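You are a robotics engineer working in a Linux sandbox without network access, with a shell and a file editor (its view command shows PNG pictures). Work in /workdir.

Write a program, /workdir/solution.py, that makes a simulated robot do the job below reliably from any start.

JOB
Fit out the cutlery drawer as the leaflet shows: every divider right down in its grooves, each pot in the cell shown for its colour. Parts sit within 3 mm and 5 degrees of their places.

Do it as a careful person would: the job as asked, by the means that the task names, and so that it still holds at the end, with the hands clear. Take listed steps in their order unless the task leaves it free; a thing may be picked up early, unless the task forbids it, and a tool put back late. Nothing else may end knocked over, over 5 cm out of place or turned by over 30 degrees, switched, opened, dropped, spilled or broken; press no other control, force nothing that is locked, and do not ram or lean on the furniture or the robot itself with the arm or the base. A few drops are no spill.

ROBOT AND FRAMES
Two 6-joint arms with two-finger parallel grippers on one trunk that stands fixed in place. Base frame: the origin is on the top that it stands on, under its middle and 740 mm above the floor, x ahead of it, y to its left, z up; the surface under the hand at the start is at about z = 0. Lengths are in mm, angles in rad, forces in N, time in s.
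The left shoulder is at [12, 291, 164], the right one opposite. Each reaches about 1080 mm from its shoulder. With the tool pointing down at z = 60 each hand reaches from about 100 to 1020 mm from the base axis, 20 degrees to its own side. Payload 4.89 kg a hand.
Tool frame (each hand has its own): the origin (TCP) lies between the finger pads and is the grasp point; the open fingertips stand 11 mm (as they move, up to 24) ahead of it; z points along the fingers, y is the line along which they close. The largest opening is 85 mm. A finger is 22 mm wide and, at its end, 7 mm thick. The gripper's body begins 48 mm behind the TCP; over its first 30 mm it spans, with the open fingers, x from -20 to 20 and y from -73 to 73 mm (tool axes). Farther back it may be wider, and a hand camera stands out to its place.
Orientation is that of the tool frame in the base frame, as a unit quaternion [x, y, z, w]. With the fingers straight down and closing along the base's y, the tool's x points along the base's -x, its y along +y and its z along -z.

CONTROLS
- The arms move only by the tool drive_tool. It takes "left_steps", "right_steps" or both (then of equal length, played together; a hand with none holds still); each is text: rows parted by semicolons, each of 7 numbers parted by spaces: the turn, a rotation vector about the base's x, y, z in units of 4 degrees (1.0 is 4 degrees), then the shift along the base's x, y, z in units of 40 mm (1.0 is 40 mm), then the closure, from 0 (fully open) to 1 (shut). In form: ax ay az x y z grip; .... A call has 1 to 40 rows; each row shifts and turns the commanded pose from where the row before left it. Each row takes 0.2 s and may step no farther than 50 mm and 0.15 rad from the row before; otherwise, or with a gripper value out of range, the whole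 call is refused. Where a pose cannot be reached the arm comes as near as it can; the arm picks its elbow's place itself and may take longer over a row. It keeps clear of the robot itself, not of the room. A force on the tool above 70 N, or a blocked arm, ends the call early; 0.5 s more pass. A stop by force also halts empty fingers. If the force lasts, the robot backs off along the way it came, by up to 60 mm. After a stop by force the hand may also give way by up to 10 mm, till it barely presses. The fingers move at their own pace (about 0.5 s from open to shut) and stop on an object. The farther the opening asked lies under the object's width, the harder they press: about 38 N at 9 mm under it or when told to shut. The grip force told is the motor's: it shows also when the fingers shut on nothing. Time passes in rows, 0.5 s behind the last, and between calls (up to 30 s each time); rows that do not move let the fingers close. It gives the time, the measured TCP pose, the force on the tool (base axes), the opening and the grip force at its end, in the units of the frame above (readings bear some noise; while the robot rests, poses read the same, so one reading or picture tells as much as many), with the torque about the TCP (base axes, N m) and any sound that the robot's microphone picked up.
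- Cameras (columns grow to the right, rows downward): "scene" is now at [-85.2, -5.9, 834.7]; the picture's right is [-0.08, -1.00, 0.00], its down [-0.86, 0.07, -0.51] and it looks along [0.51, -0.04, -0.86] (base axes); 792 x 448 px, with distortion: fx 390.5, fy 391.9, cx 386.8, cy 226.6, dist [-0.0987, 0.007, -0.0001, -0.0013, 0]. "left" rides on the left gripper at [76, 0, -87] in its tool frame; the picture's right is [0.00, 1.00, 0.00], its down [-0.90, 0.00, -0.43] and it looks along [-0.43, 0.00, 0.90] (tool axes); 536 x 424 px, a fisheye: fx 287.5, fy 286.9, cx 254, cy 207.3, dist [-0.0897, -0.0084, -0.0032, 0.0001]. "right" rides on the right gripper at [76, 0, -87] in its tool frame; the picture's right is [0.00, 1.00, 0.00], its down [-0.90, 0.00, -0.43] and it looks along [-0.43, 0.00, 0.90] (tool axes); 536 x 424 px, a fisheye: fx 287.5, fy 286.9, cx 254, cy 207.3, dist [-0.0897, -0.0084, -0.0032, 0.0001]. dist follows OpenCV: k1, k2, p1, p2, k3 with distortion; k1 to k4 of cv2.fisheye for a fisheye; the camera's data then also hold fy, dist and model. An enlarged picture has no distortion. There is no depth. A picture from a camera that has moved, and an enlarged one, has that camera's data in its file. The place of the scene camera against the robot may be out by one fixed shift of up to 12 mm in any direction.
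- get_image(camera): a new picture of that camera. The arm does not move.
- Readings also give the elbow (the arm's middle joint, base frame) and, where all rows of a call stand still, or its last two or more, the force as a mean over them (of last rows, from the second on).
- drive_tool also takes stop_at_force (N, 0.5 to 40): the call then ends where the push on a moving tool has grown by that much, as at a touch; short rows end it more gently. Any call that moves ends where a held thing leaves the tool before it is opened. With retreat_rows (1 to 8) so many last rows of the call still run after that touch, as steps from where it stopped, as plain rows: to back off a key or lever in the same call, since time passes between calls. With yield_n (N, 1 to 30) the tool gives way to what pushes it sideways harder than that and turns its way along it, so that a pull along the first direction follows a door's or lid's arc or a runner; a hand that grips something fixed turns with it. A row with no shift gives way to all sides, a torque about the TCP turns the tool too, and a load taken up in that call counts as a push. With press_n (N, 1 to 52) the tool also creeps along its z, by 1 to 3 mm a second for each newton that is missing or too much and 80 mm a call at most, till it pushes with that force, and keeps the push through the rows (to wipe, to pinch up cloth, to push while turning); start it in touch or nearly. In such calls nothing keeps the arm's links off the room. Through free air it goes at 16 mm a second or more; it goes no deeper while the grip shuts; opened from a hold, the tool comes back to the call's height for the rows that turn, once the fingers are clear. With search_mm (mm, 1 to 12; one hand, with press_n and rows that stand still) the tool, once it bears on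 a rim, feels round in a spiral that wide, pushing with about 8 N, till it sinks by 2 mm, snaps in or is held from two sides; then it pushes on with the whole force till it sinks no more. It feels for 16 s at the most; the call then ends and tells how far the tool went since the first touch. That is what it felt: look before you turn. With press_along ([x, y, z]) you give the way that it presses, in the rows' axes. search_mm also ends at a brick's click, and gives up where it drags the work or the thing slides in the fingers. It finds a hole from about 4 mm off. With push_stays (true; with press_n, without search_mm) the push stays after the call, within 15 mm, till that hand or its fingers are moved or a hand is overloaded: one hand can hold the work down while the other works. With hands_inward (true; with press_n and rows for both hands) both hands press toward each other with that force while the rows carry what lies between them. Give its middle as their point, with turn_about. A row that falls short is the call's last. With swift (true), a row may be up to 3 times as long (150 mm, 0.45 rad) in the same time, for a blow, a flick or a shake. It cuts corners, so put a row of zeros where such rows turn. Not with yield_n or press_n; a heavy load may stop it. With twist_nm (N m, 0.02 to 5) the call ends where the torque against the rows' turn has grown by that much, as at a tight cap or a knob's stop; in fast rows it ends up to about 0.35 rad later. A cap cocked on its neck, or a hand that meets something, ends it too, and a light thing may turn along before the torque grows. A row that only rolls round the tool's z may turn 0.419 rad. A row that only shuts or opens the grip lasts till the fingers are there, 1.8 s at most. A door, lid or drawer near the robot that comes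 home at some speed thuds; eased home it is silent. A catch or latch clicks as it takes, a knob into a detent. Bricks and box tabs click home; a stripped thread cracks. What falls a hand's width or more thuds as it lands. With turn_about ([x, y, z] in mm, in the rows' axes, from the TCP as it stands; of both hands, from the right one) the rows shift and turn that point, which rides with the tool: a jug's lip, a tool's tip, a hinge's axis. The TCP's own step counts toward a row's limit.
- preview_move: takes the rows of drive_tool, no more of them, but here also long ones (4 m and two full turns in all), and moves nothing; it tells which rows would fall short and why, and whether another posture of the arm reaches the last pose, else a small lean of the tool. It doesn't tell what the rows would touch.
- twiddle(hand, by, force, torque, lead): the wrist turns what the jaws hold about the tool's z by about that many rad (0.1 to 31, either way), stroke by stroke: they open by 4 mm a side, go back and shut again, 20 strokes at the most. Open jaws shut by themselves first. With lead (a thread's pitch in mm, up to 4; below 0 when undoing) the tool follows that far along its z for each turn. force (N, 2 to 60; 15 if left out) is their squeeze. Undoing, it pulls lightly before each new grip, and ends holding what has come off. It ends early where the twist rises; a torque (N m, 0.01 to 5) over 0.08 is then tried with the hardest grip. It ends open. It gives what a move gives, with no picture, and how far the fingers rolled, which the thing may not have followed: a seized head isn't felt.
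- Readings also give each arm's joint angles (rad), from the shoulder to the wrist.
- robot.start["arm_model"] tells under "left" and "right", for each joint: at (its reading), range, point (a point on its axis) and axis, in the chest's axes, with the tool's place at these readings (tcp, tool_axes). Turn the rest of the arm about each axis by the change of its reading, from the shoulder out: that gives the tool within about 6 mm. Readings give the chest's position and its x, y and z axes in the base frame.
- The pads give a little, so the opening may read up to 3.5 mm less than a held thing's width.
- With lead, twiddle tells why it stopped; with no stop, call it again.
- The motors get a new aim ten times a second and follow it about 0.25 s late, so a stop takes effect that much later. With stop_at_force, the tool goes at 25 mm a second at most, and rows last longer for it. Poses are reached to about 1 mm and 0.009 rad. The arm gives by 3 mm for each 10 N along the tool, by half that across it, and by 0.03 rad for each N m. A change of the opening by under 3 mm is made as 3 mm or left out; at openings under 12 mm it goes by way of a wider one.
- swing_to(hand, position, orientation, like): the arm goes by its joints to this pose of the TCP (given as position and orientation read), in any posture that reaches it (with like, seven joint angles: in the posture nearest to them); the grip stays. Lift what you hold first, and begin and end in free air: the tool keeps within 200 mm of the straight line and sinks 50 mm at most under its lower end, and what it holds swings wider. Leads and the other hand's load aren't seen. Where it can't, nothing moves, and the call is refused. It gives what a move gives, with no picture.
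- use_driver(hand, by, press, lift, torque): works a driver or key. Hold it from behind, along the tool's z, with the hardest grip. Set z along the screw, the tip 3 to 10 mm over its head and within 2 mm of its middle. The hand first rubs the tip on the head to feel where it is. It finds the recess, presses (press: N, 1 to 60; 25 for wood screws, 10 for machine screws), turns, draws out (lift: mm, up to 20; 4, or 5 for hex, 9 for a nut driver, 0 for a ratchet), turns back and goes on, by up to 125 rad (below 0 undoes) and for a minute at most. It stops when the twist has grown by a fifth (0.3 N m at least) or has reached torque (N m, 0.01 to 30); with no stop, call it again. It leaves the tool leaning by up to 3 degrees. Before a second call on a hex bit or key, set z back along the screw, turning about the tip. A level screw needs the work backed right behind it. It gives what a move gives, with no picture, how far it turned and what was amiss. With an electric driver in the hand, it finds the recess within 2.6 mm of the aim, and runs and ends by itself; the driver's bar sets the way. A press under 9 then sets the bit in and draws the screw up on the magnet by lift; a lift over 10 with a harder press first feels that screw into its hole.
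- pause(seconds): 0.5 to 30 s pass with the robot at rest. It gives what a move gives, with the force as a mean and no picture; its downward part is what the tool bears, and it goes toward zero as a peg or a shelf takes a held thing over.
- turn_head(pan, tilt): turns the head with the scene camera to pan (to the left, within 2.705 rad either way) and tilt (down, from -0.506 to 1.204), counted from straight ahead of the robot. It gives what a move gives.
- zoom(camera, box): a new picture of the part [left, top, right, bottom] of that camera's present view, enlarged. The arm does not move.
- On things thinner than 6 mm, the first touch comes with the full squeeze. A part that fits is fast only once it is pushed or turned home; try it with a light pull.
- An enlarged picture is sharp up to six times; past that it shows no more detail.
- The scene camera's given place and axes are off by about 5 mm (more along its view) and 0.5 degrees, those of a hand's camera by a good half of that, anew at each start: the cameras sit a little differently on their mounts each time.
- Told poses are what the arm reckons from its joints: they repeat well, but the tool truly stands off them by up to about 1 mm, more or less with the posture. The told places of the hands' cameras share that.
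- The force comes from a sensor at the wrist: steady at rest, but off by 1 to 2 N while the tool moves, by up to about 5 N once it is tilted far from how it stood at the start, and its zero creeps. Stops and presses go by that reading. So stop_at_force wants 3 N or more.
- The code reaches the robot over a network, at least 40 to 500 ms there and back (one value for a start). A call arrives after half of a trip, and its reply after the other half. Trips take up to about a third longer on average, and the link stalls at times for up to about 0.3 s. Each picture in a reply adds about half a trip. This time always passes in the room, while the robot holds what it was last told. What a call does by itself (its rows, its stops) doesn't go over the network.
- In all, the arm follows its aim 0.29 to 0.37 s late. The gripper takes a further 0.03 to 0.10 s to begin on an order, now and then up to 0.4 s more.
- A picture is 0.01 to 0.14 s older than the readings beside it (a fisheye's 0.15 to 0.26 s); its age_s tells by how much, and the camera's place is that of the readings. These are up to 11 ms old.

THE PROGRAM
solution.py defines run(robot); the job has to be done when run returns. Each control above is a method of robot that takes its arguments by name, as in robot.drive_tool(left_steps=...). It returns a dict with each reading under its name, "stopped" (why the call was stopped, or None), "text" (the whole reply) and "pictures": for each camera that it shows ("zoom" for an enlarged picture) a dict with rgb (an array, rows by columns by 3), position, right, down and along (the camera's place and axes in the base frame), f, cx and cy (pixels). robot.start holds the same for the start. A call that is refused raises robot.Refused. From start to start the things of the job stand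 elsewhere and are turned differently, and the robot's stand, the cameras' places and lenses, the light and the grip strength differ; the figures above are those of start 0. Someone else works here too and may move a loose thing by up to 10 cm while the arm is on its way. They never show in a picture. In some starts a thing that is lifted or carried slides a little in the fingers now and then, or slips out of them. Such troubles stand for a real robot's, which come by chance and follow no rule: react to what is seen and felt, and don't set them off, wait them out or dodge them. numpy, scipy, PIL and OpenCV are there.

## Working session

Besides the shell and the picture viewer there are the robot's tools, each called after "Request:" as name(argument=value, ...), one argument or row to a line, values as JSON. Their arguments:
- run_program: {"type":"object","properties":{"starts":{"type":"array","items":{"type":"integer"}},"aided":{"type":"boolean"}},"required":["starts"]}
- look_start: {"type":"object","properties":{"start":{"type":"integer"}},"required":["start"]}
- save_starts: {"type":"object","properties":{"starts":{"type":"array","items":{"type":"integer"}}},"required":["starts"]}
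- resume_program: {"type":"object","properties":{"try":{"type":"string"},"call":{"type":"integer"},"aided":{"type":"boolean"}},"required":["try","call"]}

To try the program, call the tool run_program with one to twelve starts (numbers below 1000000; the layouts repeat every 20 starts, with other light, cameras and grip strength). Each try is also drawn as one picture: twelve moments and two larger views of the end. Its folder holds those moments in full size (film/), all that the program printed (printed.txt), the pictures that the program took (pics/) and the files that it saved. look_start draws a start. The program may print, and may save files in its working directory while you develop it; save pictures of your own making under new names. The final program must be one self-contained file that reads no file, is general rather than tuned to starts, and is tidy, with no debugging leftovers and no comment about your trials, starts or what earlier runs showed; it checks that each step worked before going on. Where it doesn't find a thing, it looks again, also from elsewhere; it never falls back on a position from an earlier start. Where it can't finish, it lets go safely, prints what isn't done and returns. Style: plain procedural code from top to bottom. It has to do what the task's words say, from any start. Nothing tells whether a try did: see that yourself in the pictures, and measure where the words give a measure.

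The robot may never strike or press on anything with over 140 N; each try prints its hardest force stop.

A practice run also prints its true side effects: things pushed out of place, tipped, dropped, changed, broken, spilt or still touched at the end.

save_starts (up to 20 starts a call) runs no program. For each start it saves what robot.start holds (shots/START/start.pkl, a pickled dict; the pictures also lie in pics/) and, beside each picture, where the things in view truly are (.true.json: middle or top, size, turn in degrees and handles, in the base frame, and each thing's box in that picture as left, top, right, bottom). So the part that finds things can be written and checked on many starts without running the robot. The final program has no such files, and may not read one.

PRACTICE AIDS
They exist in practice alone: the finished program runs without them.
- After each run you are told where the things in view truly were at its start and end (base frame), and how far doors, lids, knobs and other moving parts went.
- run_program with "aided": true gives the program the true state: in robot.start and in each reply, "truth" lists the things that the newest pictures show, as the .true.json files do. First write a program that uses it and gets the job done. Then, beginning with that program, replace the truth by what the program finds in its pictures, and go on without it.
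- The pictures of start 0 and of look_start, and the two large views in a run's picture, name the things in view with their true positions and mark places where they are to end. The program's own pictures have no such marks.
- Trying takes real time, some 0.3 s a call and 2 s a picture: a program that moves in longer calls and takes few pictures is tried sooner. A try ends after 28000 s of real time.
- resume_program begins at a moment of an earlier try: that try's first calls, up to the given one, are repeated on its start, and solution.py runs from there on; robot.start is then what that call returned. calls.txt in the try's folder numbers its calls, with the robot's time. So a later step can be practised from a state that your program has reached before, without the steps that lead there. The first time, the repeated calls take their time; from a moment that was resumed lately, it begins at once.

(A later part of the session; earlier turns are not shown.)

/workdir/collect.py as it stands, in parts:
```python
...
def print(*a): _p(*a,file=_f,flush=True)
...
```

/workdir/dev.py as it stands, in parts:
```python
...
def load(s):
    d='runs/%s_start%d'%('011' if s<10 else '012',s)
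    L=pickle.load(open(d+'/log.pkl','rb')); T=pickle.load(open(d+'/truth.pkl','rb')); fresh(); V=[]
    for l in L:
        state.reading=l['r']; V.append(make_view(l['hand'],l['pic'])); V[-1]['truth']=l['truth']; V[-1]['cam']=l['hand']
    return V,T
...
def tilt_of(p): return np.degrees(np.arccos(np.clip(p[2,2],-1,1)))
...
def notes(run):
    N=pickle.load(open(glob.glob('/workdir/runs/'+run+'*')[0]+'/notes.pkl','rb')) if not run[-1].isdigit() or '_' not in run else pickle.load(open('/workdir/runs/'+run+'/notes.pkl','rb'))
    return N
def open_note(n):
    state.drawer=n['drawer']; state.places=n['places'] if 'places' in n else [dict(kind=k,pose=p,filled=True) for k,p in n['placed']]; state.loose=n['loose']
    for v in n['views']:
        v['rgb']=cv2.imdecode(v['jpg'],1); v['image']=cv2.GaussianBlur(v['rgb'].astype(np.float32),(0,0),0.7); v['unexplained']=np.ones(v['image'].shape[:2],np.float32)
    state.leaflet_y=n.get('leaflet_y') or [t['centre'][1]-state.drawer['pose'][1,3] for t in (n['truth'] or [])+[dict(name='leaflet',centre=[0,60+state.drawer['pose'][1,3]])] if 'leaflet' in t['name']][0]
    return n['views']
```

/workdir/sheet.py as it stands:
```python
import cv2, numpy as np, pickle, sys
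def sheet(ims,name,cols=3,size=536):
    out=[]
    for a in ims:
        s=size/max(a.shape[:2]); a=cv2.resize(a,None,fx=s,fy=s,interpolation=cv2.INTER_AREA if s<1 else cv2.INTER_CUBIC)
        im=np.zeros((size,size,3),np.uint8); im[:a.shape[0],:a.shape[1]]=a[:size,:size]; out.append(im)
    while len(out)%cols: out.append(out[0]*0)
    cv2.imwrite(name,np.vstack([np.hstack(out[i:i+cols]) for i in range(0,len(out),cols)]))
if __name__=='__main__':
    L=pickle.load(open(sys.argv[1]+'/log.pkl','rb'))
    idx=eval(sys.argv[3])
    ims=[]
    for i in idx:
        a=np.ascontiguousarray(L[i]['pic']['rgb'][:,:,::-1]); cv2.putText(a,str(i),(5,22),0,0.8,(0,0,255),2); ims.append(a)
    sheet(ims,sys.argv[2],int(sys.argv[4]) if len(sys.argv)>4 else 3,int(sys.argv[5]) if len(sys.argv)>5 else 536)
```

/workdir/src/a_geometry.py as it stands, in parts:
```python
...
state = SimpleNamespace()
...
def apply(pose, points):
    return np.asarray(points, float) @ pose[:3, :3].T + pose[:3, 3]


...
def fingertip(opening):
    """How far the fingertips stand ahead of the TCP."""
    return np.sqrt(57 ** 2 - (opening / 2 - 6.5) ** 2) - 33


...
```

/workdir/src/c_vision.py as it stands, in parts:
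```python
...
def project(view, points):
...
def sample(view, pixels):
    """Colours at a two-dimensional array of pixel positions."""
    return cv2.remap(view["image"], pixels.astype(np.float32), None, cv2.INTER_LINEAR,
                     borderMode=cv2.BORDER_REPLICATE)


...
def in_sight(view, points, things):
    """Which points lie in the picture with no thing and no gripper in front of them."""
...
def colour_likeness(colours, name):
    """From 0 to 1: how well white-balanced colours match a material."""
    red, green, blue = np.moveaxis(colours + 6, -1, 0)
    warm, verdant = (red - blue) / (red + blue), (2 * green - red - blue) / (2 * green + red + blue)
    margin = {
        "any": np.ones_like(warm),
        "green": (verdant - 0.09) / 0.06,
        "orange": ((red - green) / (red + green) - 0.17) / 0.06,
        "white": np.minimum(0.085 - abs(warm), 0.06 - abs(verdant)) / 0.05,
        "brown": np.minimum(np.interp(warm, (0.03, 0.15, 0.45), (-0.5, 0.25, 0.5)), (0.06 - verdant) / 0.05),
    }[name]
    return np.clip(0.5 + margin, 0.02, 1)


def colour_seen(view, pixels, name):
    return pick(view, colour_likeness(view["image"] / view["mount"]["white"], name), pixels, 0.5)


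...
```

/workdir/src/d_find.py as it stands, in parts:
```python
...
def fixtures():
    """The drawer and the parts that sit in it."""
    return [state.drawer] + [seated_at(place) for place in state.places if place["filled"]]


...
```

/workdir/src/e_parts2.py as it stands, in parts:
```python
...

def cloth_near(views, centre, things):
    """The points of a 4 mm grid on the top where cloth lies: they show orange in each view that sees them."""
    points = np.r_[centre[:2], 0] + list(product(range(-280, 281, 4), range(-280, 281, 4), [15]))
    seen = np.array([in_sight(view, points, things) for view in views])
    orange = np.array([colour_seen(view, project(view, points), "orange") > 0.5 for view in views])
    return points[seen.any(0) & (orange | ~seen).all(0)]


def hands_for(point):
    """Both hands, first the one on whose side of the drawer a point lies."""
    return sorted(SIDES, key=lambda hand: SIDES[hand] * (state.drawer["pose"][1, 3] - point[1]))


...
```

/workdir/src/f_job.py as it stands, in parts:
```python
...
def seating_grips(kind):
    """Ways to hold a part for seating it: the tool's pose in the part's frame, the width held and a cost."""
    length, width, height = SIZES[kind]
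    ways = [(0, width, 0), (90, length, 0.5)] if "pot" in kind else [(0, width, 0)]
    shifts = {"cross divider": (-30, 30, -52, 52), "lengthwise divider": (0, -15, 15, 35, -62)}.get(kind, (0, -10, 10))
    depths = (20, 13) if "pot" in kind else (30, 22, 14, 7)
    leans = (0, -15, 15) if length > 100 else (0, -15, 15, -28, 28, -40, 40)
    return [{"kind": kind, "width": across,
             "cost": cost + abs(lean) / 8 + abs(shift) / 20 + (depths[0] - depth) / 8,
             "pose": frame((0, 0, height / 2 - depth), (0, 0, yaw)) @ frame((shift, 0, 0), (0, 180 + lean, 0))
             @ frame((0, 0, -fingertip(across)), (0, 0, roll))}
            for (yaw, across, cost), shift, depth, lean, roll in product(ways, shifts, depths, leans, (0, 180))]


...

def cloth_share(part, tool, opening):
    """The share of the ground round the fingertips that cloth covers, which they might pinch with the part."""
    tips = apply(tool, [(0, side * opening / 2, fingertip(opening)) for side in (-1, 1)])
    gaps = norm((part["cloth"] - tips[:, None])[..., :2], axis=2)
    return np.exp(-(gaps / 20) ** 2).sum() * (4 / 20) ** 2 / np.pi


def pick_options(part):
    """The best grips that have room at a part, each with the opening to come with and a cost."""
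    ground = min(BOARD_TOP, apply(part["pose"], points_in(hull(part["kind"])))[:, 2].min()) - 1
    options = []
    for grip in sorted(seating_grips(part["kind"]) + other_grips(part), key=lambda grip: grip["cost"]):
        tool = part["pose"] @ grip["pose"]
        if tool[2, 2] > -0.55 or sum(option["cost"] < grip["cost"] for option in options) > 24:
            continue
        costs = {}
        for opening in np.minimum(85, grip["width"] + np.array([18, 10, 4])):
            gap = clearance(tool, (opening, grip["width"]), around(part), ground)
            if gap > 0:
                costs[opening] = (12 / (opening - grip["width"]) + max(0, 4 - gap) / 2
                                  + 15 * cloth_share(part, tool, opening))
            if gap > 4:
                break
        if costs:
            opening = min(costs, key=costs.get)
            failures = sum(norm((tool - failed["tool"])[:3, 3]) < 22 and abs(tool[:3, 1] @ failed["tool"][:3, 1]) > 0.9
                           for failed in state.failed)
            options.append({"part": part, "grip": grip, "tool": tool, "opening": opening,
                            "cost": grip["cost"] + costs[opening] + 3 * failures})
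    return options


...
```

View /workdir/v/a.png

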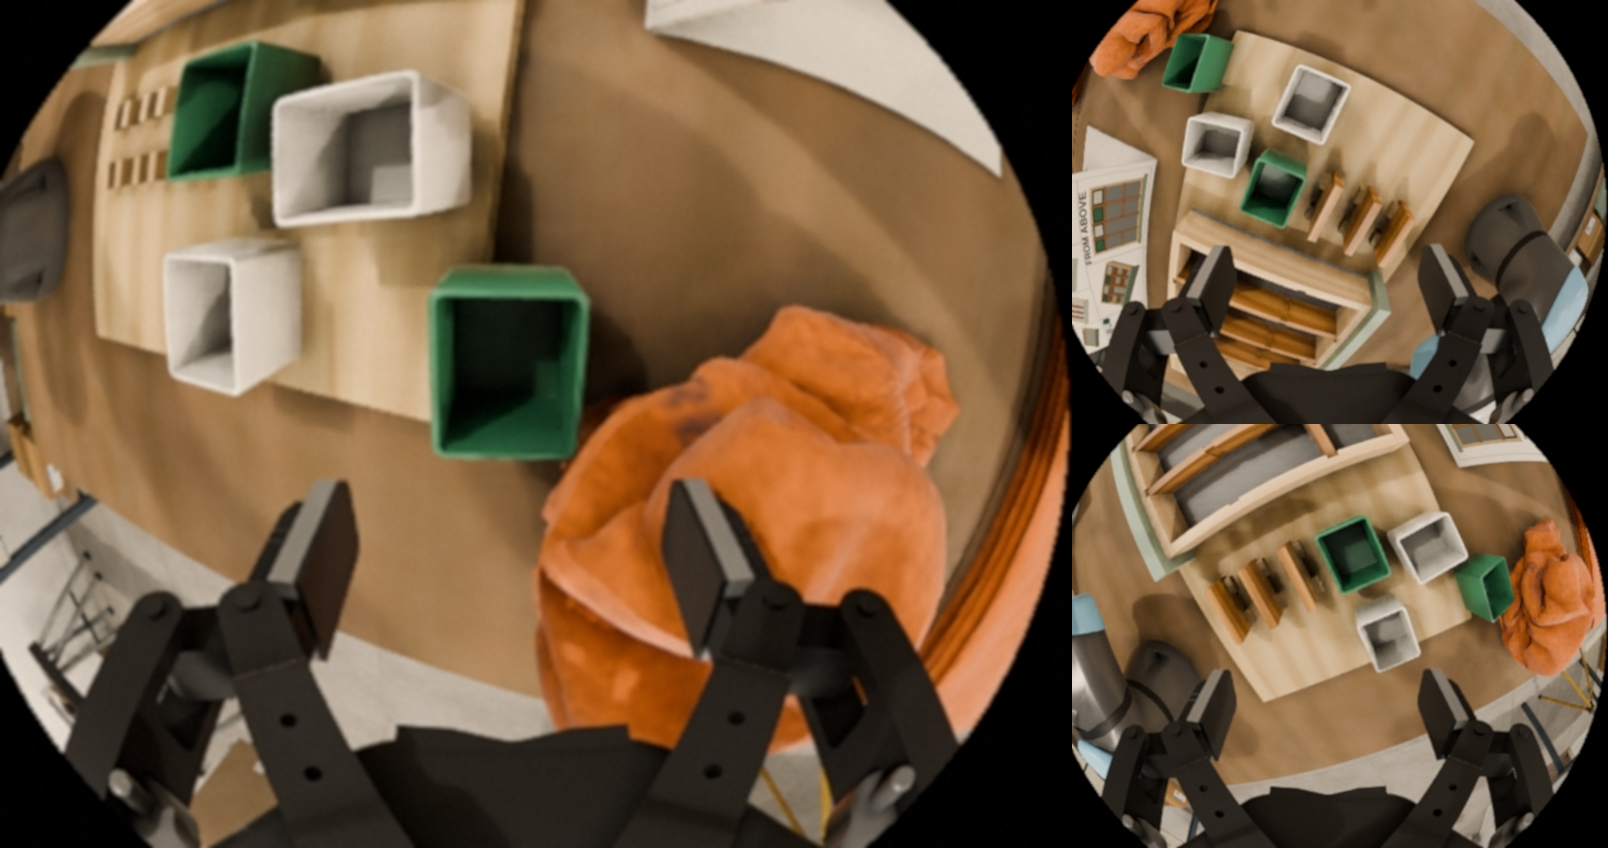

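```bash
cd /workdir && export OMP_NUM_THREADS=1; cat > t32.py <<'E'
from dev import *
ims=[]
for run in ('022_start6','021_start46','021_start26','028_start6'):
    try: N=notes(run)
    except Exception as e: print(run,e); continue
    for i,n in enumerate(N):
        if n['tag']=='survey':
            print(run,i,[(t['kind'][:5],t['pose'][:3,3].round().tolist(),round(t['merit'],2)) for t in n['things'] if t['merit']>0.45])
        if n['tag'] in('grip','close look') and 'green' in n['things'][0]['kind']:
            print(run,i,n['tag'],n['things'][0]['pose'][:3,3].round(), round(tilt_of(n['things'][0]['pose'])))
E
python t32.py; grep -n "tee" -r runs/041_start126/printed.txt | head -3; ls shots | head -30; python - <<'E'
import json,glob
for s in range(20):
    f=glob.glob(f'/workdir/shots/{s}/pics/*scene.true.json')
    if not f: continue
    T=json.load(open(f[0])); T=T['things'] if isinstance(T,dict) else T
    print(s,[(t['name'],[round(x) for x in t.get('middle',t.get('centre',t.get('top')))],t.get('size')) for t in T if not any(k in t['name'] for k in ('divider','pot','drawer','leaflet','rack'))])
E
```

```text
022_start6 3 [('lengt', [370.0, 151.0, 37.0], np.float64(0.76)), ('lengt', [370.0, 106.0, 37.0], np.float64(0.76)), ('lengt', [370.0, 196.0, 37.0], np.float64(0.76)), ('cross', [370.0, 241.0, 37.0], np.float64(0.74))]
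022_start6 36 [('short', [305.0, -363.0, 37.0], np.float64(0.73)), ('short', [350.0, -364.0, 37.0], np.float64(0.71)), ('short', [260.0, -364.0, 37.0], np.float64(0.69)), ('white', [410.0, -464.0, 40.0], np.float64(0.62)), ('green', [550.0, -465.0, 35.0], np.float64(0.61)), ('white', [488.0, -388.0, 40.0], np.float64(0.58)), ('green', [410.0, -364.0, 39.0], np.float64(0.57))]
022_start6 48 [('short', [260.0, -364.0, 37.0], np.float64(0.65)), ('green', [550.0, -465.0, 35.0], np.float64(0.64)), ('green', [420.0, -364.0, 40.0], np.float64(0.62)), ('white', [410.0, -464.0, 40.0], np.float64(0.62)), ('white', [488.0, -388.0, 40.0], np.float64(0.57))]
022_start6 52 [('green', [420.0, -364.0, 40.0], np.float64(0.63)), ('white', [410.0, -464.0, 40.0], np.float64(0.63)), ('green', [550.0, -465.0, 36.0], np.float64(0.62)), ('white', [488.0, -388.0, 40.0], np.float64(0.57))]
022_start6 56 [('green', [550.0, -465.0, 36.0], np.float64(0.63)), ('green', [420.0, -364.0, 40.0], np.float64(0.61)), ('white', [488.0, -388.0, 40.0], np.float64(0.57))]
022_start6 57 grip [ 550. -465.   36.] 17
022_start6 58 close look [ 551. -465.   35.] 16
021_start46 3 [('lengt', [369.0, 105.0, 37.0], np.float64(0.76)), ('lengt', [369.0, 195.0, 37.0], np.float64(0.74)), ('lengt', [369.0, 150.0, 37.0], np.float64(0.74)), ('cross', [370.0, 240.0, 37.0], np.float64(0.72))]
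021_start46 36 [('short', [304.0, -366.0, 37.0], np.float64(0.78)), ('white', [410.0, -466.0, 39.0], np.float64(0.76)), ('short', [350.0, -366.0, 37.0], np.float64(0.75)), ('white', [488.0, -388.0, 38.0], np.float64(0.73)), ('short', [259.0, -366.0, 37.0], np.float64(0.7)), ('green', [410.0, -366.0, 39.0], np.float64(0.67)), ('green', [550.0, -465.0, 35.0], np.float64(0.66)), ('short', [340.0, -366.0, 37.0], np.float64(0.48))]
021_start46 70 grip [ 550. -465.   35.] 17
021_start46 71 close look [ 551. -466.   34.] 16
021_start46 88 grip [ 410. -366.   39.] 0
021_start46 89 close look [ 410. -366.   39.] 0
021_start26 3 [('lengt', [370.0, 195.0, 37.0], np.float64(0.77)), ('lengt', [369.0, 150.0, 37.0], np.float64(0.76)), ('lengt', [369.0, 105.0, 37.0], np.float64(0.76)), ('cross', [370.0, 240.0, 37.0], np.float64(0.74))]
021_start26 31 [('cross', [509.0, -115.0, 37.0], np.float64(0.49))]
021_start26 32 []
021_start26 33 []
021_start26 34 []
021_start26 35 [('cross', [205.0, 82.0, 37.0], np.float64(0.55))]
021_start26 39 []
021_start26 40 []
021_start26 41 []
021_start26 42 [('cross', [517.0, -83.0, 36.0], np.float64(0.46))]
021_start26 43 [('cross', [205.0, 92.0, 37.0], np.float64(0.58))]
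021_start26 47 []
021_start26 48 []
021_start26 49 []
021_start26 50 []
021_start26 51 [('cross', [205.0, 4.0, 37.0], np.float64(0.53))]
021_start26 55 []
021_start26 56 []
021_start26 57 []
021_start26 58 []
021_start26 59 [('cross', [205.0, 85.0, 36.0], np.float64(0.57))]
021_start26 63 [('cross', [204.0, -133.0, 37.0], np.float64(0.46))]
021_start26 64 []
021_start26 65 []
021_start26 66 []
021_start26 67 [('cross', [206.0, 85.0, 37.0], np.float64(0.52))]
028_start6 3 [('lengt', [370.0, 151.0, 37.0], np.float64(0.77)), ('lengt', [370.0, 106.0, 37.0], np.float64(0.76)), ('lengt', [370.0, 195.0, 37.0], np.float64(0.76)), ('cross', [370.0, 241.0, 37.0], np.float64(0.75))]
028_start6 7 [('lengt', [383.0, -137.0, 54.0], np.float64(0.69))]
028_start6 21 [('lengt', [371.0, 98.0, 51.0], np.float64(0.78)), ('lengt', [370.0, 196.0, 37.0], np.float64(0.77)), ('lengt', [338.0, 250.0, 36.0], np.float64(0.58)), ('lengt', [330.0, 239.0, 37.0], np.float64(0.51))]
028_start6 41 [('cross', [422.0, -69.0, 99.0], np.float64(0.82)), ('cross', [517.0, -105.0, 53.0], np.float64(0.76)), ('cross', [527.0, -115.0, 51.0], np.float64(0.61))]
028_start6 50 [('green', [550.0, -465.0, 36.0], np.float64(0.61)), ('white', [410.0, -464.0, 39.0], np.float64(0.61)), ('green', [410.0, -364.0, 40.0], np.float64(0.59)), ('white', [488.0, -388.0, 40.0], np.float64(0.58)), ('short', [305.0, -364.0, 37.0], np.float64(0.72)), ('short', [350.0, -364.0, 37.0], np.float64(0.69)), ('short', [260.0, -364.0, 37.0], np.float64(0.67))]
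028_start6 54 [('short', [312.0, -313.0, 57.0], np.float64(0.8)), ('short', [350.0, -364.0, 38.0], np.float64(0.7)), ('green', [410.0, -365.0, 39.0], np.float64(0.57)), ('white', [487.0, -387.0, 41.0], np.float64(0.54)), ('short', [260.0, -364.0, 37.0], np.float64(0.64)), ('short', [371.0, -377.0, 22.0], np.float64(0.53)), ('short', [333.0, -359.0, 90.0], np.float64(0.46)), ('white', [408.0, -462.0, 45.0], np.float64(0.47))]
028_start6 81 grip [ 410. -364.   40.] 0
028_start6 82 close look [ 410. -367.   40.] 1
028_start6 108 grip [ 550. -465.   36.] 17
028_start6 109 close look [ 551. -464.   36.] 17
028_start6 111 [('green', [576.0, -451.0, 26.0], np.float64(0.67))]
028_start6 112 grip [ 576. -451.   26.] 89
028_start6 113 close look [ 576. -452.   26.] 89
0
1
10
11
12
13
14
15
16
17
18
19
2
3
4
40
41
42
43
44
45
46
47
48
49
5
50
51
52
53
0 [('orange t-shirt', [672, -433, 44], None)]
1 [('orange t-shirt', [672, -434, 44], None)]
2 [('orange t-shirt', [672, -334, 44], None)]
3 [('orange t-shirt', [622, -433, 44], None)]
4 [('orange t-shirt', [672, -334, 44], None)]
5 [('orange t-shirt', [672, -384, 44], None)]
6 [('orange t-shirt', [672, -533, 44], None)]
7 [('orange t-shirt', [622, -433, 44], None)]
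8 [('orange t-shirt', [672, -433, 44], None)]
9 [('orange t-shirt', [672, -384, 44], None)]
10 [('orange t-shirt', [672, -483, 44], None)]
11 [('orange t-shirt', [672, -334, 44], None)]
12 [('orange t-shirt', [672, -383, 44], None)]
13 [('orange t-shirt', [672, -334, 44], None)]
14 [('orange t-shirt', [622, -434, 44], None)]
15 [('orange t-shirt', [622, -483, 44], None)]
16 []
17 [('orange t-shirt', [672, -383, 44], None)]
18 [('orange t-shirt', [622, -483, 44], None)]
19 [('orange t-shirt', [622, -383, 44], None)]
```

```bash
cd /workdir && export OMP_NUM_THREADS=1; cat > t32.py <<'E'
from dev import *
ims=[]
for run,i,j in (('022_start6',36,58),('021_start46',36,71),('028_start6',50,109)):
    N=notes(run); n=N[i]; V=open_note(n)[:3]
    things=fixtures()+[t for t in n['things'] if t['merit']>0.5]
    pot=[t for t in things if t['kind']=='green pot' and t['pose'][0,3]>500][0]
    C=open_note(N[j]); row=[]
    for views in (V,C):
      for z in (15,35,50):
        ax=np.arange(-100,101,2)
        pts=np.array([(pot['pose'][0,3]+x,pot['pose'][1,3]+y,z) for x in ax[::-1] for y in ax[::-1]])
        seen=np.array([in_sight(v,pts,things) for v in views]); o=np.array([colour_seen(v,project(v,pts),'orange')>0.5 for v in views])
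        im=np.zeros((len(pts),3),np.uint8); im[:]=200
        im[(o&seen).any(0)]=(150,200,255); im[seen.any(0)&(o|~seen).all(0)]=(0,100,255); im[~seen.any(0)]=(60,60,60)
        im=cv2.resize(im.reshape(101,101,3),None,fx=2.6,fy=2.6,interpolation=0)
        def px(P): return np.round(np.c_[(pot['pose'][1,3]+100-P[:,1]),(pot['pose'][0,3]+100-P[:,0])]*1.3+1).astype(np.int32)
        cv2.polylines(im,[px(apply(pot['pose'],[(x,y,7) for x,y in ((-32.5,-27),(32.5,-27),(32.5,27),(-32.5,27))]))],True,(0,160,0),1)
        for s in (-1,1):
            cv2.polylines(im,[px(apply(pot['pose'],[(x,s*y,7) for x,y in ((-11,27),(11,27),(11,43),(-11,43))]))],True,(255,0,255),1)
        row.append(im)
    ims.append(np.hstack(row))
cv2.imwrite('v/a.png',np.vstack(ims))
E
python t32.py
```

```text
(no output)
```

View /workdir/v/a.png

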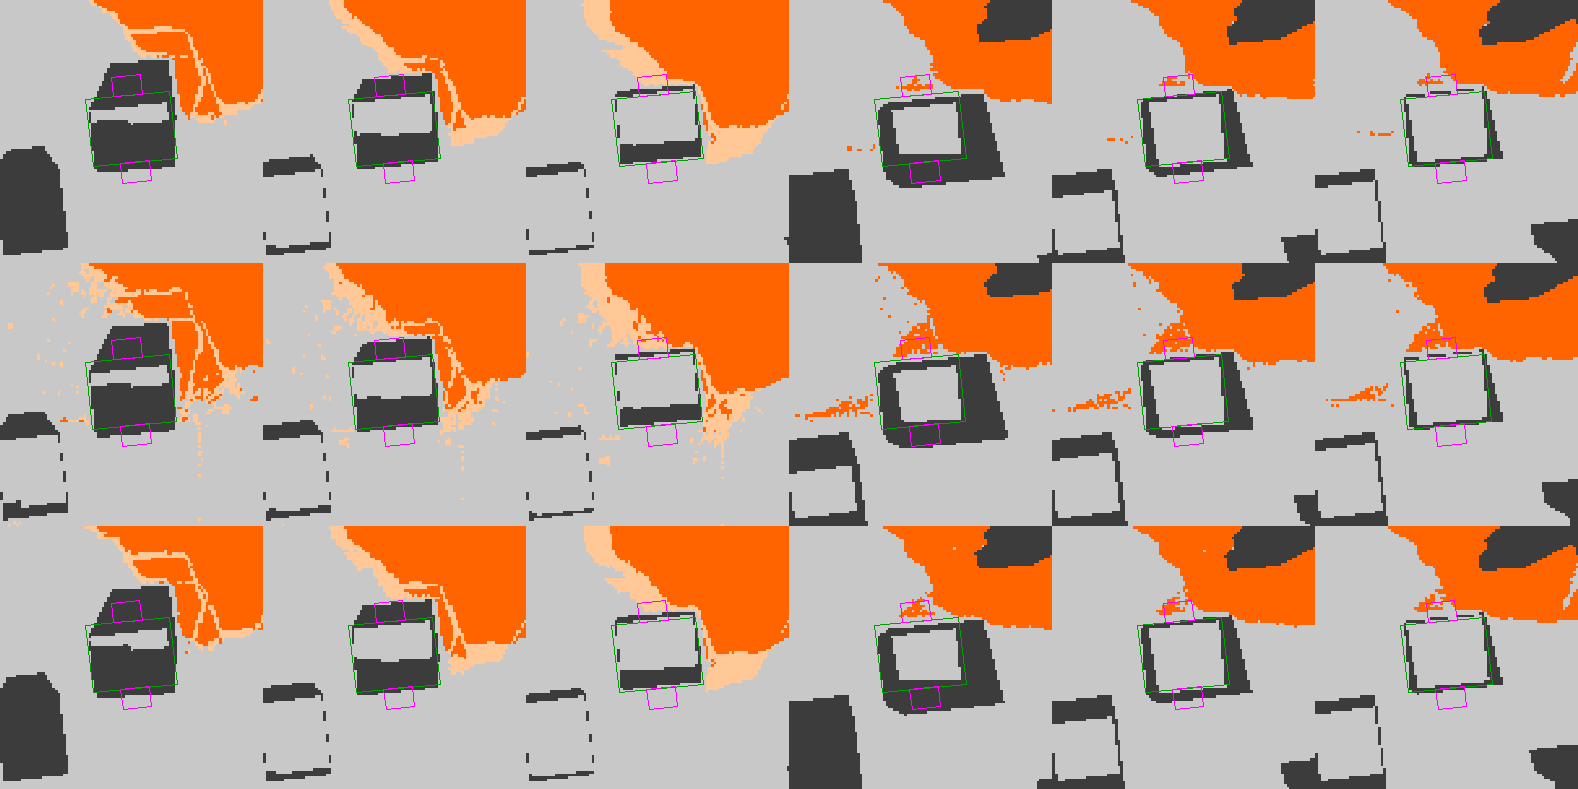

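```bash
cd /workdir && export OMP_NUM_THREADS=1; python - <<'E'
import re
p='src/e_parts2.py'; s=open(p).read()
a=s.index('def cloth_near'); b=s.index('def hands_for')
s=s[:a]+'''def cloth_near(views, centre, things):
    """Points at the height of a pot's rim that belong to a broad patch of cloth, orange in each view that sees them."""
    axis = range(-280, 281, 4)
    points = np.r_[centre[:2], 0] + list(product(axis, axis, [50]))
    seen = np.array([in_sight(view, points, things) for view in views])
    orange = np.array([colour_seen(view, project(view, points), "orange") > 0.5 for view in views])
    patches = (seen.any(0) & (orange | ~seen).all(0)).astype(np.uint8).reshape(len(axis), -1)
    broad = cv2.dilate(cv2.erode(patches, np.ones((11, 11))), np.ones((21, 21)))
    return points[(patches & broad).ravel() > 0]


'''+s[b:]
open(p,'w').write(s)
p='src/f_job.py'; s=open(p).read()
a=s.index('def cloth_share'); b=s.index('def pick_options')
s=s[:a]+'''def cloth_gap(part, tool, opening):
    """The level gap, 25 mm at most, between the fingertips and any cloth that they might pinch with the part."""
    tips = apply(tool, list(product((-11, 0, 11), (-opening / 2, opening / 2), [fingertip(opening)])))
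    return norm((part["cloth"] - tips[:, None])[..., :2], axis=2).min(initial=25)


'''+s[b:]
s=s.replace("+ 15 * cloth_share(part, tool, opening))","+ (25 - cloth_gap(part, tool, opening)) / 6)")
s=s.replace('''shifts = {"cross divider": (-30, 30, -52, 52), "lengthwise divider": (0, -15, 15, 35, -62)}.get(kind, (0, -10, 10))
''','''shifts = {"cross divider": (-30, 30, -52, 52), "lengthwise divider": (0, -15, 15, 35, -62),
              "short divider": (0, -10, 10)}.get(kind, (0, -10, 10, -16, 16))
''')
open(p,'w').write(s)
E
cat > t31.py <<'E'
from dev import *
import os, sys
from multiprocessing import Pool
def one(run):
    out=[]
    try: N=notes(run)
    except Exception as e: return out
    S=[n for n in N if n['tag']=='survey']
    for n in S[:1]+[n for n in S if any('pot' in t['kind'] for t in n['things'])][:2]:
        try: V=open_note(n)[:3]
        except Exception: continue
        things=[t for t in n['things'] if t['merit']>0.43]; state.failed=[]
        centre=np.mean([v['told'][:3,3] for v in V],0)
        t0=time.time(); cloth=cloth_near(V,centre,fixtures()+things); dt=time.time()-t0
        state.loose=[t for t in things if t['merit']>0.5]
        line='%s cloth %d %s %.1fs'%(run,len(cloth),(cloth.min(0)[:2].round().tolist(),cloth.max(0)[:2].round().tolist()) if len(cloth) else '',dt)
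        for t in state.loose:
            if not len(cloth) or norm((cloth-t['pose'][:3,3])[:,:2],axis=1).min()>90: continue
            t['cloth']=cloth; O=sorted(pick_options(t),key=lambda o:o['cost'])
            if not O: continue
            t['cloth']=cloth[:0]; old=min(pick_options(t),key=lambda o:o['cost']); t['cloth']=cloth
            line+='\n      %s %s %s'%(t['kind'],t['pose'][:3,3].round(),[(round(float(q['cost']),1),q['grip']['width'],int(q['opening']),round(float(cloth_gap(t,q['tool'],q['opening']))),(q['tool']-t['pose'])[:3,3].round().tolist()) for q in (old,O[0])])
        out.append(line)
    return out
runs=sorted(os.path.basename(os.path.dirname(f)) for f in glob.glob('runs/0[23]*/notes.pkl'))
print(len(runs),os.cpu_count())
with Pool(min(8,os.cpu_count())) as p:
    for o in p.imap(one,runs):
        for l in o: print(l)
E
time python t31.py > o1.txt 2>&1; grep -c . o1.txt; grep -v "cloth 0 " o1.txt | cut -c1-200 | head -150
```

```text
153
54 2
021_start29 cloth 998 ([296.0, -503.0], [640.0, 29.0]) 2.2s
      green pot [ 514. -389.   35.] [(0.7, 54, 72, 8, [-0.0, -5.0, 27.0]), (1.8, 65, 83, 24, [-8.0, -11.0, 23.0])]
021_start29 cloth 1361 ([548.0, -495.0], [684.0, -279.0]) 2.3s
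021_start31 cloth 944 ([298.0, -453.0], [638.0, 79.0]) 2.4s
      green pot [ 517. -305.   39.] [(0.7, 54, 72, 25, [-0.0, 0.0, 27.0]), (0.7, 54, 72, 25, [-0.0, 0.0, 27.0])]
021_start40 cloth 604 ([554.0, -522.0], [638.0, -374.0]) 2.4s
021_start40 cloth 683 ([563.0, -530.0], [675.0, -394.0]) 2.4s
021_start41 cloth 1051 ([300.0, -557.0], [640.0, -21.0]) 2.3s
      green pot [ 512. -460.   27.] [(0.7, 54, 72, 8, [0.0, -0.0, 27.0]), (1.2, 65, 83, 25, [0.0, -0.0, 25.0])]
021_start42 cloth 1010 ([303.0, -453.0], [639.0, 79.0]) 2.3s
021_start42 cloth 1335 ([559.0, -462.0], [683.0, -230.0]) 2.4s
021_start43 cloth 700 ([504.0, -548.0], [588.0, -364.0]) 2.4s
      green pot [ 478. -361.   40.] [(0.7, 54, 72, 20, [0.0, 0.0, 27.0]), (1.2, 54, 72, 25, [-10.0, 1.0, 27.0])]
021_start45 cloth 994 ([311.0, -502.0], [639.0, 30.0]) 2.4s
      green pot [ 496. -414.   27.] [(0.7, 54, 72, 25, [0.0, -0.0, 27.0]), (0.7, 54, 72, 25, [0.0, -0.0, 27.0])]
021_start46 cloth 1003 ([310.0, -653.0], [638.0, -121.0]) 2.3s
      green pot [ 550. -465.   35.] [(0.7, 54, 72, 4, [8.0, 0.0, 26.0]), (4.1, 54, 72, 4, [8.0, 0.0, 26.0])]
021_start47 cloth 737 ([508.0, -556.0], [592.0, -360.0]) 2.4s
      white pot [ 439. -338.   40.] [(0.7, 54, 72, 25, [0.0, 0.0, 27.0]), (0.7, 54, 72, 25, [0.0, 0.0, 27.0])]
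      green pot [ 480. -436.   35.] [(0.7, 54, 72, 4, [-0.0, -6.0, 27.0]), (3.6, 65, 83, 15, [-15.0, 1.0, 25.0])]
021_start48 cloth 788 ([555.0, -552.0], [639.0, -332.0]) 2.3s
      green pot [ 485. -446.   31.] [(0.7, 54, 72, 25, [0.0, 0.0, 27.0]), (0.7, 54, 72, 25, [0.0, 0.0, 27.0])]
022_start0 cloth 760 ([552.0, -552.0], [640.0, -360.0]) 1.6s
022_start0 cloth 758 ([552.0, -552.0], [640.0, -360.0]) 1.5s
022_start1 cloth 1148 ([300.0, -552.0], [640.0, -20.0]) 2.0s
022_start1 cloth 1007 ([301.0, -556.0], [641.0, -20.0]) 2.0s
022_start2 cloth 800 ([552.0, -453.0], [640.0, -233.0]) 1.8s
022_start2 cloth 796 ([550.0, -453.0], [642.0, -257.0]) 1.8s
022_start3 cloth 773 ([491.0, -548.0], [591.0, -356.0]) 2.5s
      green pot [ 477. -361.   39.] [(0.7, 54, 72, 5, [0.0, 0.0, 27.0]), (2.2, 54, 72, 21, [-16.0, 1.0, 27.0])]
022_start3 cloth 742 ([502.0, -552.0], [590.0, -360.0]) 2.5s
      green pot [ 478. -361.   38.] [(0.7, 54, 72, 15, [-0.0, 0.0, 27.0]), (1.2, 54, 72, 25, [-10.0, 1.0, 27.0])]
022_start4 cloth 800 ([552.0, -453.0], [640.0, -229.0]) 1.9s
      green pot [ 522. -285.   38.] [(0.7, 54, 72, 15, [-0.0, -0.0, 27.0]), (1.3, 54, 72, 24, [-8.0, 6.0, 27.0])]
022_start4 cloth 794 ([552.0, -453.0], [640.0, -229.0]) 1.8s
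      green pot [ 522. -285.   39.] [(0.7, 54, 72, 15, [-0.0, -0.0, 27.0]), (1.2, 54, 72, 25, [-8.0, 6.0, 27.0])]
022_start5 cloth 864 ([415.0, -487.0], [639.0, 29.0]) 2.1s
      green pot [ 496. -414.   28.] [(0.7, 54, 72, 25, [0.0, 0.0, 27.0]), (0.7, 54, 72, 25, [0.0, 0.0, 27.0])]
022_start5 cloth 765 ([552.0, -486.0], [640.0, -282.0]) 2.0s
      green pot [ 496. -414.   27.] [(0.7, 54, 72, 25, [0.0, 0.0, 27.0]), (0.7, 54, 72, 25, [0.0, 0.0, 27.0])]
022_start6 cloth 759 ([543.0, -651.0], [639.0, -431.0]) 2.2s
      green pot [ 550. -465.   35.] [(0.7, 54, 72, 4, [8.0, 0.0, 26.0]), (2.8, 54, 72, 17, [6.0, 16.0, 26.0])]
022_start6 cloth 956 ([307.0, -652.0], [639.0, -120.0]) 2.1s
      green pot [ 550. -465.   35.] [(0.7, 54, 72, 4, [8.0, -0.0, 26.0]), (2.8, 54, 72, 17, [6.0, 16.0, 27.0])]
022_start7 cloth 819 ([250.0, -545.0], [590.0, -21.0]) 2.3s
      green pot [ 483. -440.   33.] [(0.7, 54, 72, 2, [1.0, -6.0, 26.0]), (2.7, 65, 83, 21, [-13.0, 1.0, 26.0])]
022_start7 cloth 834 ([250.0, -545.0], [590.0, -21.0]) 2.3s
      green pot [ 483. -440.   33.] [(0.7, 54, 72, 4, [1.0, -6.0, 26.0]), (3.3, 65, 83, 17, [-13.0, 1.0, 26.0])]
      white pot [ 441. -340.   38.] [(0.7, 54, 72, 25, [-0.0, 0.0, 27.0]), (0.7, 54, 72, 25, [-0.0, 0.0, 27.0])]
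022_start8 cloth 808 ([551.0, -553.0], [639.0, -333.0]) 2.3s
      green pot [ 484. -450.   32.] [(0.7, 54, 72, 25, [1.0, 2.0, 27.0]), (0.7, 54, 72, 25, [1.0, 2.0, 27.0])]
022_start8 cloth 950 ([344.0, -553.0], [640.0, -21.0]) 2.3s
      green pot [ 484. -445.   31.] [(0.7, 54, 72, 25, [0.0, -0.0, 27.0]), (0.7, 54, 72, 25, [0.0, -0.0, 27.0])]
022_start9 cloth 815 ([552.0, -498.0], [640.0, -278.0]) 1.6s
      green pot [ 514. -388.   35.] [(0.7, 54, 72, 8, [-0.0, -6.0, 27.0]), (1.7, 65, 83, 25, [-8.0, -12.0, 23.0])]
022_start9 cloth 812 ([553.0, -498.0], [641.0, -282.0]) 1.5s
023_start3 cloth 961 ([303.0, -552.0], [591.0, -20.0]) 2.4s
      green pot [ 477. -360.   40.] [(0.7, 54, 72, 13, [-0.0, -0.0, 27.0]), (1.5, 54, 72, 23, [-10.0, 1.0, 27.0])]
023_start3 cloth 154 ([496.0, -483.0], [532.0, -399.0]) 2.1s
027_start1 cloth 1067 ([295.0, -553.0], [639.0, -21.0]) 2.1s
027_start1 cloth 1022 ([324.0, -556.0], [640.0, -20.0]) 2.2s
      green pot [ 513. -460.   27.] [(0.7, 54, 72, 7, [0.0, -0.0, 27.0]), (1.2, 65, 83, 25, [0.0, -0.0, 25.0])]
028_start2 cloth 1025 ([295.0, -453.0], [639.0, 79.0]) 2.3s
028_start2 cloth 606 ([546.0, -418.0], [622.0, -238.0]) 2.2s
      white pot [ 545. -187.   35.] [(0.7, 54, 72, 25, [8.0, 0.0, 26.0]), (0.7, 54, 72, 25, [8.0, 0.0, 26.0])]
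028_start5 cloth 736 ([552.0, -487.0], [640.0, -307.0]) 2.3s
      green pot [ 496. -414.   27.] [(0.7, 54, 72, 25, [0.0, 0.0, 27.0]), (0.7, 54, 72, 25, [0.0, 0.0, 27.0])]
028_start5 cloth 356 ([546.0, -353.0], [618.0, -249.0]) 1.9s
      white pot [ 530. -236.   40.] [(0.7, 54, 72, 18, [0.0, -0.0, 27.0]), (1.2, 65, 83, 25, [0.0, -0.0, 25.0])]
028_start6 cloth 749 ([547.0, -651.0], [639.0, -431.0]) 2.0s
      green pot [ 550. -465.   36.] [(0.7, 54, 72, 4, [8.0, -0.0, 26.0]), (2.5, 54, 72, 19, [6.0, 16.0, 27.0])]
028_start6 cloth 86 ([549.0, -540.0], [589.0, -500.0]) 2.0s
028_start7 cloth 851 ([249.0, -537.0], [589.0, -21.0]) 2.2s
      white pot [ 441. -340.   39.] [(0.7, 54, 72, 25, [0.0, 0.0, 27.0]), (0.7, 54, 72, 25, [0.0, 0.0, 27.0])]
      green pot [ 483. -440.   33.] [(0.7, 54, 72, 4, [1.0, -6.0, 27.0]), (4.2, 54, 72, 4, [1.0, -6.0, 27.0])]
028_start7 cloth 537 ([505.0, -538.0], [577.0, -362.0]) 2.1s
      white pot [ 441. -340.   39.] [(0.7, 54, 72, 25, [-0.0, 0.0, 27.0]), (0.7, 54, 72, 25, [-0.0, 0.0, 27.0])]
028_start9 cloth 905 ([295.0, -498.0], [639.0, 30.0]) 2.2s
      green pot [ 514. -388.   36.] [(0.7, 54, 72, 23, [-0.0, -5.0, 27.0]), (1.0, 54, 72, 23, [-0.0, -5.0, 27.0])]
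035_start104 cloth 631 ([304.0, -411.0], [640.0, 81.0]) 2.3s
      green pot [ 522. -285.   39.] [(0.7, 54, 72, 25, [-0.0, -0.0, 27.0]), (0.7, 54, 72, 25, [-0.0, -0.0, 27.0])]
036_start104 cloth 583 ([304.0, -385.0], [636.0, 79.0]) 2.3s
      green pot [ 522. -285.   40.] [(0.7, 54, 72, 25, [-0.0, -0.0, 27.0]), (0.7, 54, 72, 25, [-0.0, -0.0, 27.0])]
036_start12 cloth 695 ([554.0, -487.0], [642.0, -315.0]) 2.2s
      green pot [ 494. -409.   28.] [(0.7, 54, 72, 25, [0.0, -0.0, 27.0]), (0.7, 54, 72, 25, [0.0, -0.0, 27.0])]
036_start12 cloth 105 ([552.0, -285.0], [612.0, -253.0]) 1.7s
036_start14 cloth 1008 ([244.0, -552.0], [588.0, -20.0]) 2.2s
      green pot [ 445. -365.   39.] [(0.7, 54, 72, 25, [-0.0, 0.0, 27.0]), (0.7, 54, 72, 25, [-0.0, 0.0, 27.0])]
036_start14 cloth 108 ([594.0, -282.0], [674.0, -258.0]) 2.1s
036_start15 cloth 997 ([242.0, -603.0], [590.0, -71.0]) 2.2s
      green pot [ 445. -416.   40.] [(0.7, 54, 72, 25, [-0.0, 0.0, 27.0]), (0.7, 54, 72, 25, [-0.0, 0.0, 27.0])]
036_start15 cloth 310 ([492.0, -440.0], [568.0, -368.0]) 1.8s
      white pot [ 444. -316.   40.] [(0.7, 54, 72, 25, [0.0, 0.0, 27.0]), (0.7, 54, 72, 25, [0.0, 0.0, 27.0])]
036_start16 cloth 770 ([550.0, -605.0], [638.0, -377.0]) 2.3s
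036_start16 cloth 238 ([540.0, -385.0], [616.0, -333.0]) 1.9s
036_start17 cloth 653 ([548.0, -487.0], [640.0, -319.0]) 2.3s
      green pot [ 516. -339.   41.] [(0.7, 54, 72, 10, [0.0, -0.0, 27.0]), (1.5, 54, 72, 25, [-15.0, -5.0, 27.0])]
036_start17 cloth 195 ([544.0, -310.0], [612.0, -258.0]) 2.0s
      white pot [ 529. -215.   41.] [(0.7, 54, 72, 25, [-0.0, -0.0, 27.0]), (0.7, 54, 72, 25, [-0.0, -0.0, 27.0])]
real	1m59.882s
user	3m50.187s
sys	0m4.857s
```

```bash
cd /workdir && export OMP_NUM_THREADS=1; cat > t32.py <<'E'
from dev import *
rows=[]
for run in ('021_start46','022_start6','028_start7','021_start47','022_start3','021_start29','036_start17'):
    N=notes(run); n=[n for n in N if n['tag']=='survey' and any('pot' in t['kind'] for t in n['things'])][0]; V=open_note(n)[:3]
    pot=max([t for t in n['things'] if t['kind']=='green pot'],key=lambda t:t['pose'][0,3]+100*(t['merit']>0.5))
    ax=np.arange(-110,111,1.); P=np.stack([*np.meshgrid(ax[::-1],ax[::-1],indexing='ij'),np.full((len(ax),)*2,50.)],-1)+np.r_[pot['pose'][:2,3],0]
    C=[sample(v,project(v,P))/v['mount']['white']+6 for v in V]
    col=[np.clip(C[1][...,::-1],0,255).astype(np.uint8)]
    for f,lo,hi in ((lambda c:(c[...,0]-c[...,1])/(c[...,0]+c[...,1]),0.1,0.35),(lambda c:(c[...,0]-c[...,2])/(c[...,0]+c[...,2]),0.25,0.75)):
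        m=np.sort([f(c) for c in C],axis=0)[0]
        col.append(cv2.applyColorMap((np.floor(np.clip((m-lo)/(hi-lo),0,0.999)*10)*28).astype(np.uint8),cv2.COLORMAP_TURBO))
    m=np.min([c[...,0]-c[...,1] for c in C],axis=0); col.append(cv2.applyColorMap((np.floor(np.clip(m/100,0,0.999)*10)*28).astype(np.uint8),cv2.COLORMAP_TURBO))
    rows.append(np.vstack(col))
im=np.hstack(rows); bar=cv2.applyColorMap((np.arange(im.shape[1])*10//im.shape[1]*28).astype(np.uint8)[None].repeat(20,0),cv2.COLORMAP_TURBO)
cv2.imwrite('v/a.png',np.vstack([im,bar]))
E
python t32.py
```

```text
(no output)
```

View /workdir/v/a.png

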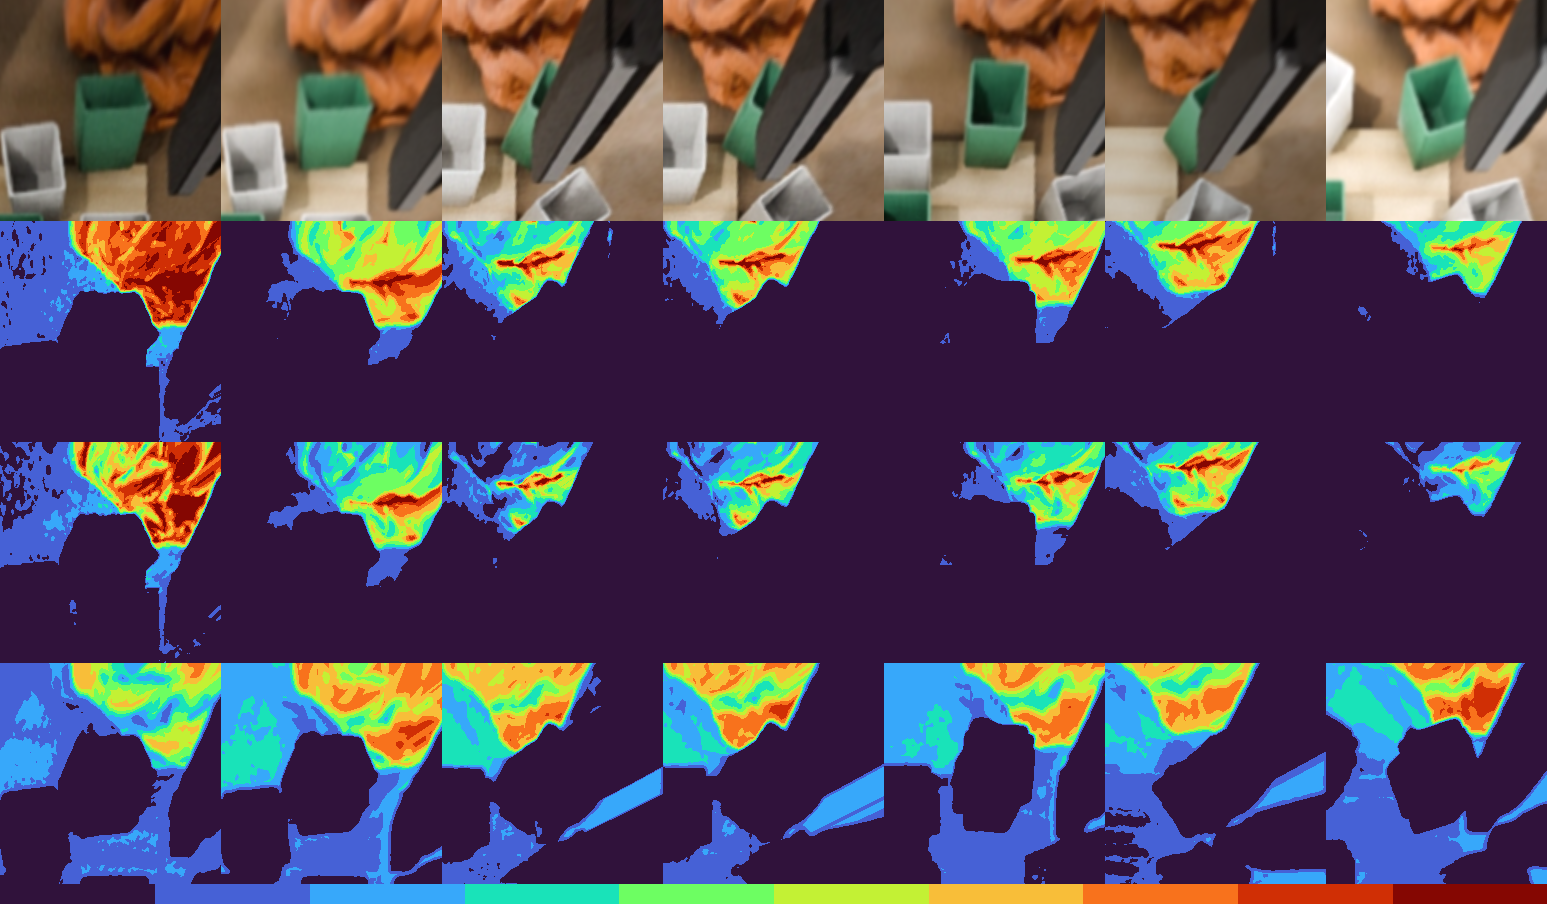

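```bash
cd /workdir && export OMP_NUM_THREADS=1; python - <<'E'
p='src/c_vision.py'; s=open(p).read()
s=s.replace('"orange": ((red - green) / (red + green) - 0.17) / 0.06,','"orange": ((red - green) / (red + green) - 0.18) / 0.06,')
open(p,'w').write(s)
p='src/e_parts2.py'; s=open(p).read()
a=s.index('def cloth_near'); b=s.index('def hands_for')
s=s[:a]+'''def cloth_near(views, centre, things):
    """Points at the height of a pot's rim that belong to a broad patch of cloth, orange in each view that sees them."""
    axis = range(-280, 281, 4)
    points = np.r_[centre[:2], 0] + list(product(axis, axis, [50]))
    seen = np.array([in_sight(view, points, things) for view in views])
    orange = np.array([colour_seen(view, project(view, points), "orange") > 0.5 for view in views])
    patches = (seen.any(0) & (orange | ~seen).all(0)).astype(np.uint8).reshape(len(axis), -1)
    broad = cv2.dilate(cv2.erode(patches, np.ones((11, 11)), borderValue=0), np.ones((25, 25)))
    return points[cv2.morphologyEx(patches & broad, cv2.MORPH_OPEN, np.ones((3, 3))).ravel() > 0]


'''+s[b:]
open(p,'w').write(s)
E
cat > t32.py <<'E'
from dev import *
from multiprocessing import Pool
def one(run):
    N=notes(run); n=[n for n in N if n['tag']=='survey' and any('pot' in t['kind'] for t in n['things'])][0]; V=open_note(n)[:3]
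    things=[t for t in n['things'] if t['merit']>0.43]; state.failed=[]; state.loose=[t for t in things if t['merit']>0.5]
    centre=np.mean([v['told'][:3,3] for v in V],0); cloth=cloth_near(V,centre,fixtures()+things)
    t=max([t for t in n['things'] if t['kind']=='green pot'],key=lambda t:t['pose'][0,3]+100*(t['merit']>0.5))
    t['cloth']=cloth[:0]; old=min(pick_options(t),key=lambda o:o['cost']); t['cloth']=cloth; new=min(pick_options(t),key=lambda o:o['cost'])
    ax=np.arange(-110,111,.7); P=np.stack([*np.meshgrid(ax[::-1],ax[::-1],indexing='ij'),np.full((len(ax),)*2,50.)],-1)+np.r_[t['pose'][:2,3],0]
    v=max(V,key=lambda v:in_sight(v,P[::20,::20].reshape(-1,3),[]).sum())
    im=np.ascontiguousarray(np.clip(sample(v,project(v,P))[...,::-1],0,255).astype(np.uint8))
    px=lambda Q: np.round(np.c_[(t['pose'][1,3]+110-Q[:,1]),(t['pose'][0,3]+110-Q[:,0])]/.7).astype(np.int32)
    for u in px(cloth): cv2.circle(im,tuple(map(int,u)),1,(255,120,0),-1)
    cv2.polylines(im,[px(apply(t['pose'],[(x,y,10) for x,y in ((-32.5,-27),(32.5,-27),(32.5,27),(-32.5,27))]))],True,(255,255,255),1)
    for q,c in ((old,(255,0,255)),(new,(0,255,255))):
        for s in (-1,1):
            cv2.polylines(im,[px(apply(q['tool'],[(x,s*y,fingertip(q['opening'])) for x,y in ((-11,q['grip']['width']/2),(11,q['grip']['width']/2),(11,q['opening']/2+7),(-11,q['opening']/2+7))]))],True,c,1)
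    cv2.putText(im,'%s %d>%d'%(run[4:],cloth_gap(t,old['tool'],old['opening']),cloth_gap(t,new['tool'],new['opening'])),(3,305),0,0.6,(0,255,255),2)
    print(run,len(cloth),cloth.min(0).round() if len(cloth) else '',cloth.max(0).round() if len(cloth) else '',round(new['cost'],1),flush=True)
    return im
R=('021_start46','022_start6','028_start6','028_start7','021_start47','022_start7','022_start3','021_start43','021_start29','028_start9','036_start17','021_start41','022_start4','035_start104','036_start14')
with Pool(2) as p: I=p.map(one,R)
cv2.imwrite('v/a.png',np.vstack([np.hstack(I[k:k+5]) for k in (0,5,10)]))
E
python t32.py
```

```text
028_start6 720 [ 555. -643.   50.] [ 639. -443.   50.] 2.5
021_start46 737 [ 554. -641.   50.] [ 638. -437.   50.] 3.3
028_start7 485 [ 509. -525.   50.] [ 589. -401.   50.] 3.9
022_start6 722 [ 555. -639.   50.] [ 639. -443.   50.] 2.8
022_start3 753 [ 503. -544.   50.] [ 591. -352.   50.] 1.2
021_start47 714 [ 508. -544.   50.] [ 592. -356.   50.] 3.5
021_start43 570 [ 508. -496.   50.] [ 588. -360.   50.] 1.1
022_start7 0   0.7
021_start29 739 [ 556. -491.   50.] [ 640. -307.   50.] 1.8
036_start17 564 [ 556. -463.   50.] [ 640. -315.   50.] 1.2
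028_start9 501 [ 559. -442.   50.] [ 639. -318.   50.] 1.7
021_start41 814 [ 552. -545.   50.] [ 640. -341.   50.] 1.2
022_start4 763 [ 556. -445.   50.] [ 640. -241.   50.] 0.7
036_start14 758 [ 504. -540.   50.] [ 588. -348.   50.] 0.7
035_start104 324 [ 560. -383.   50.] [ 640. -283.   50.] 0.7
```

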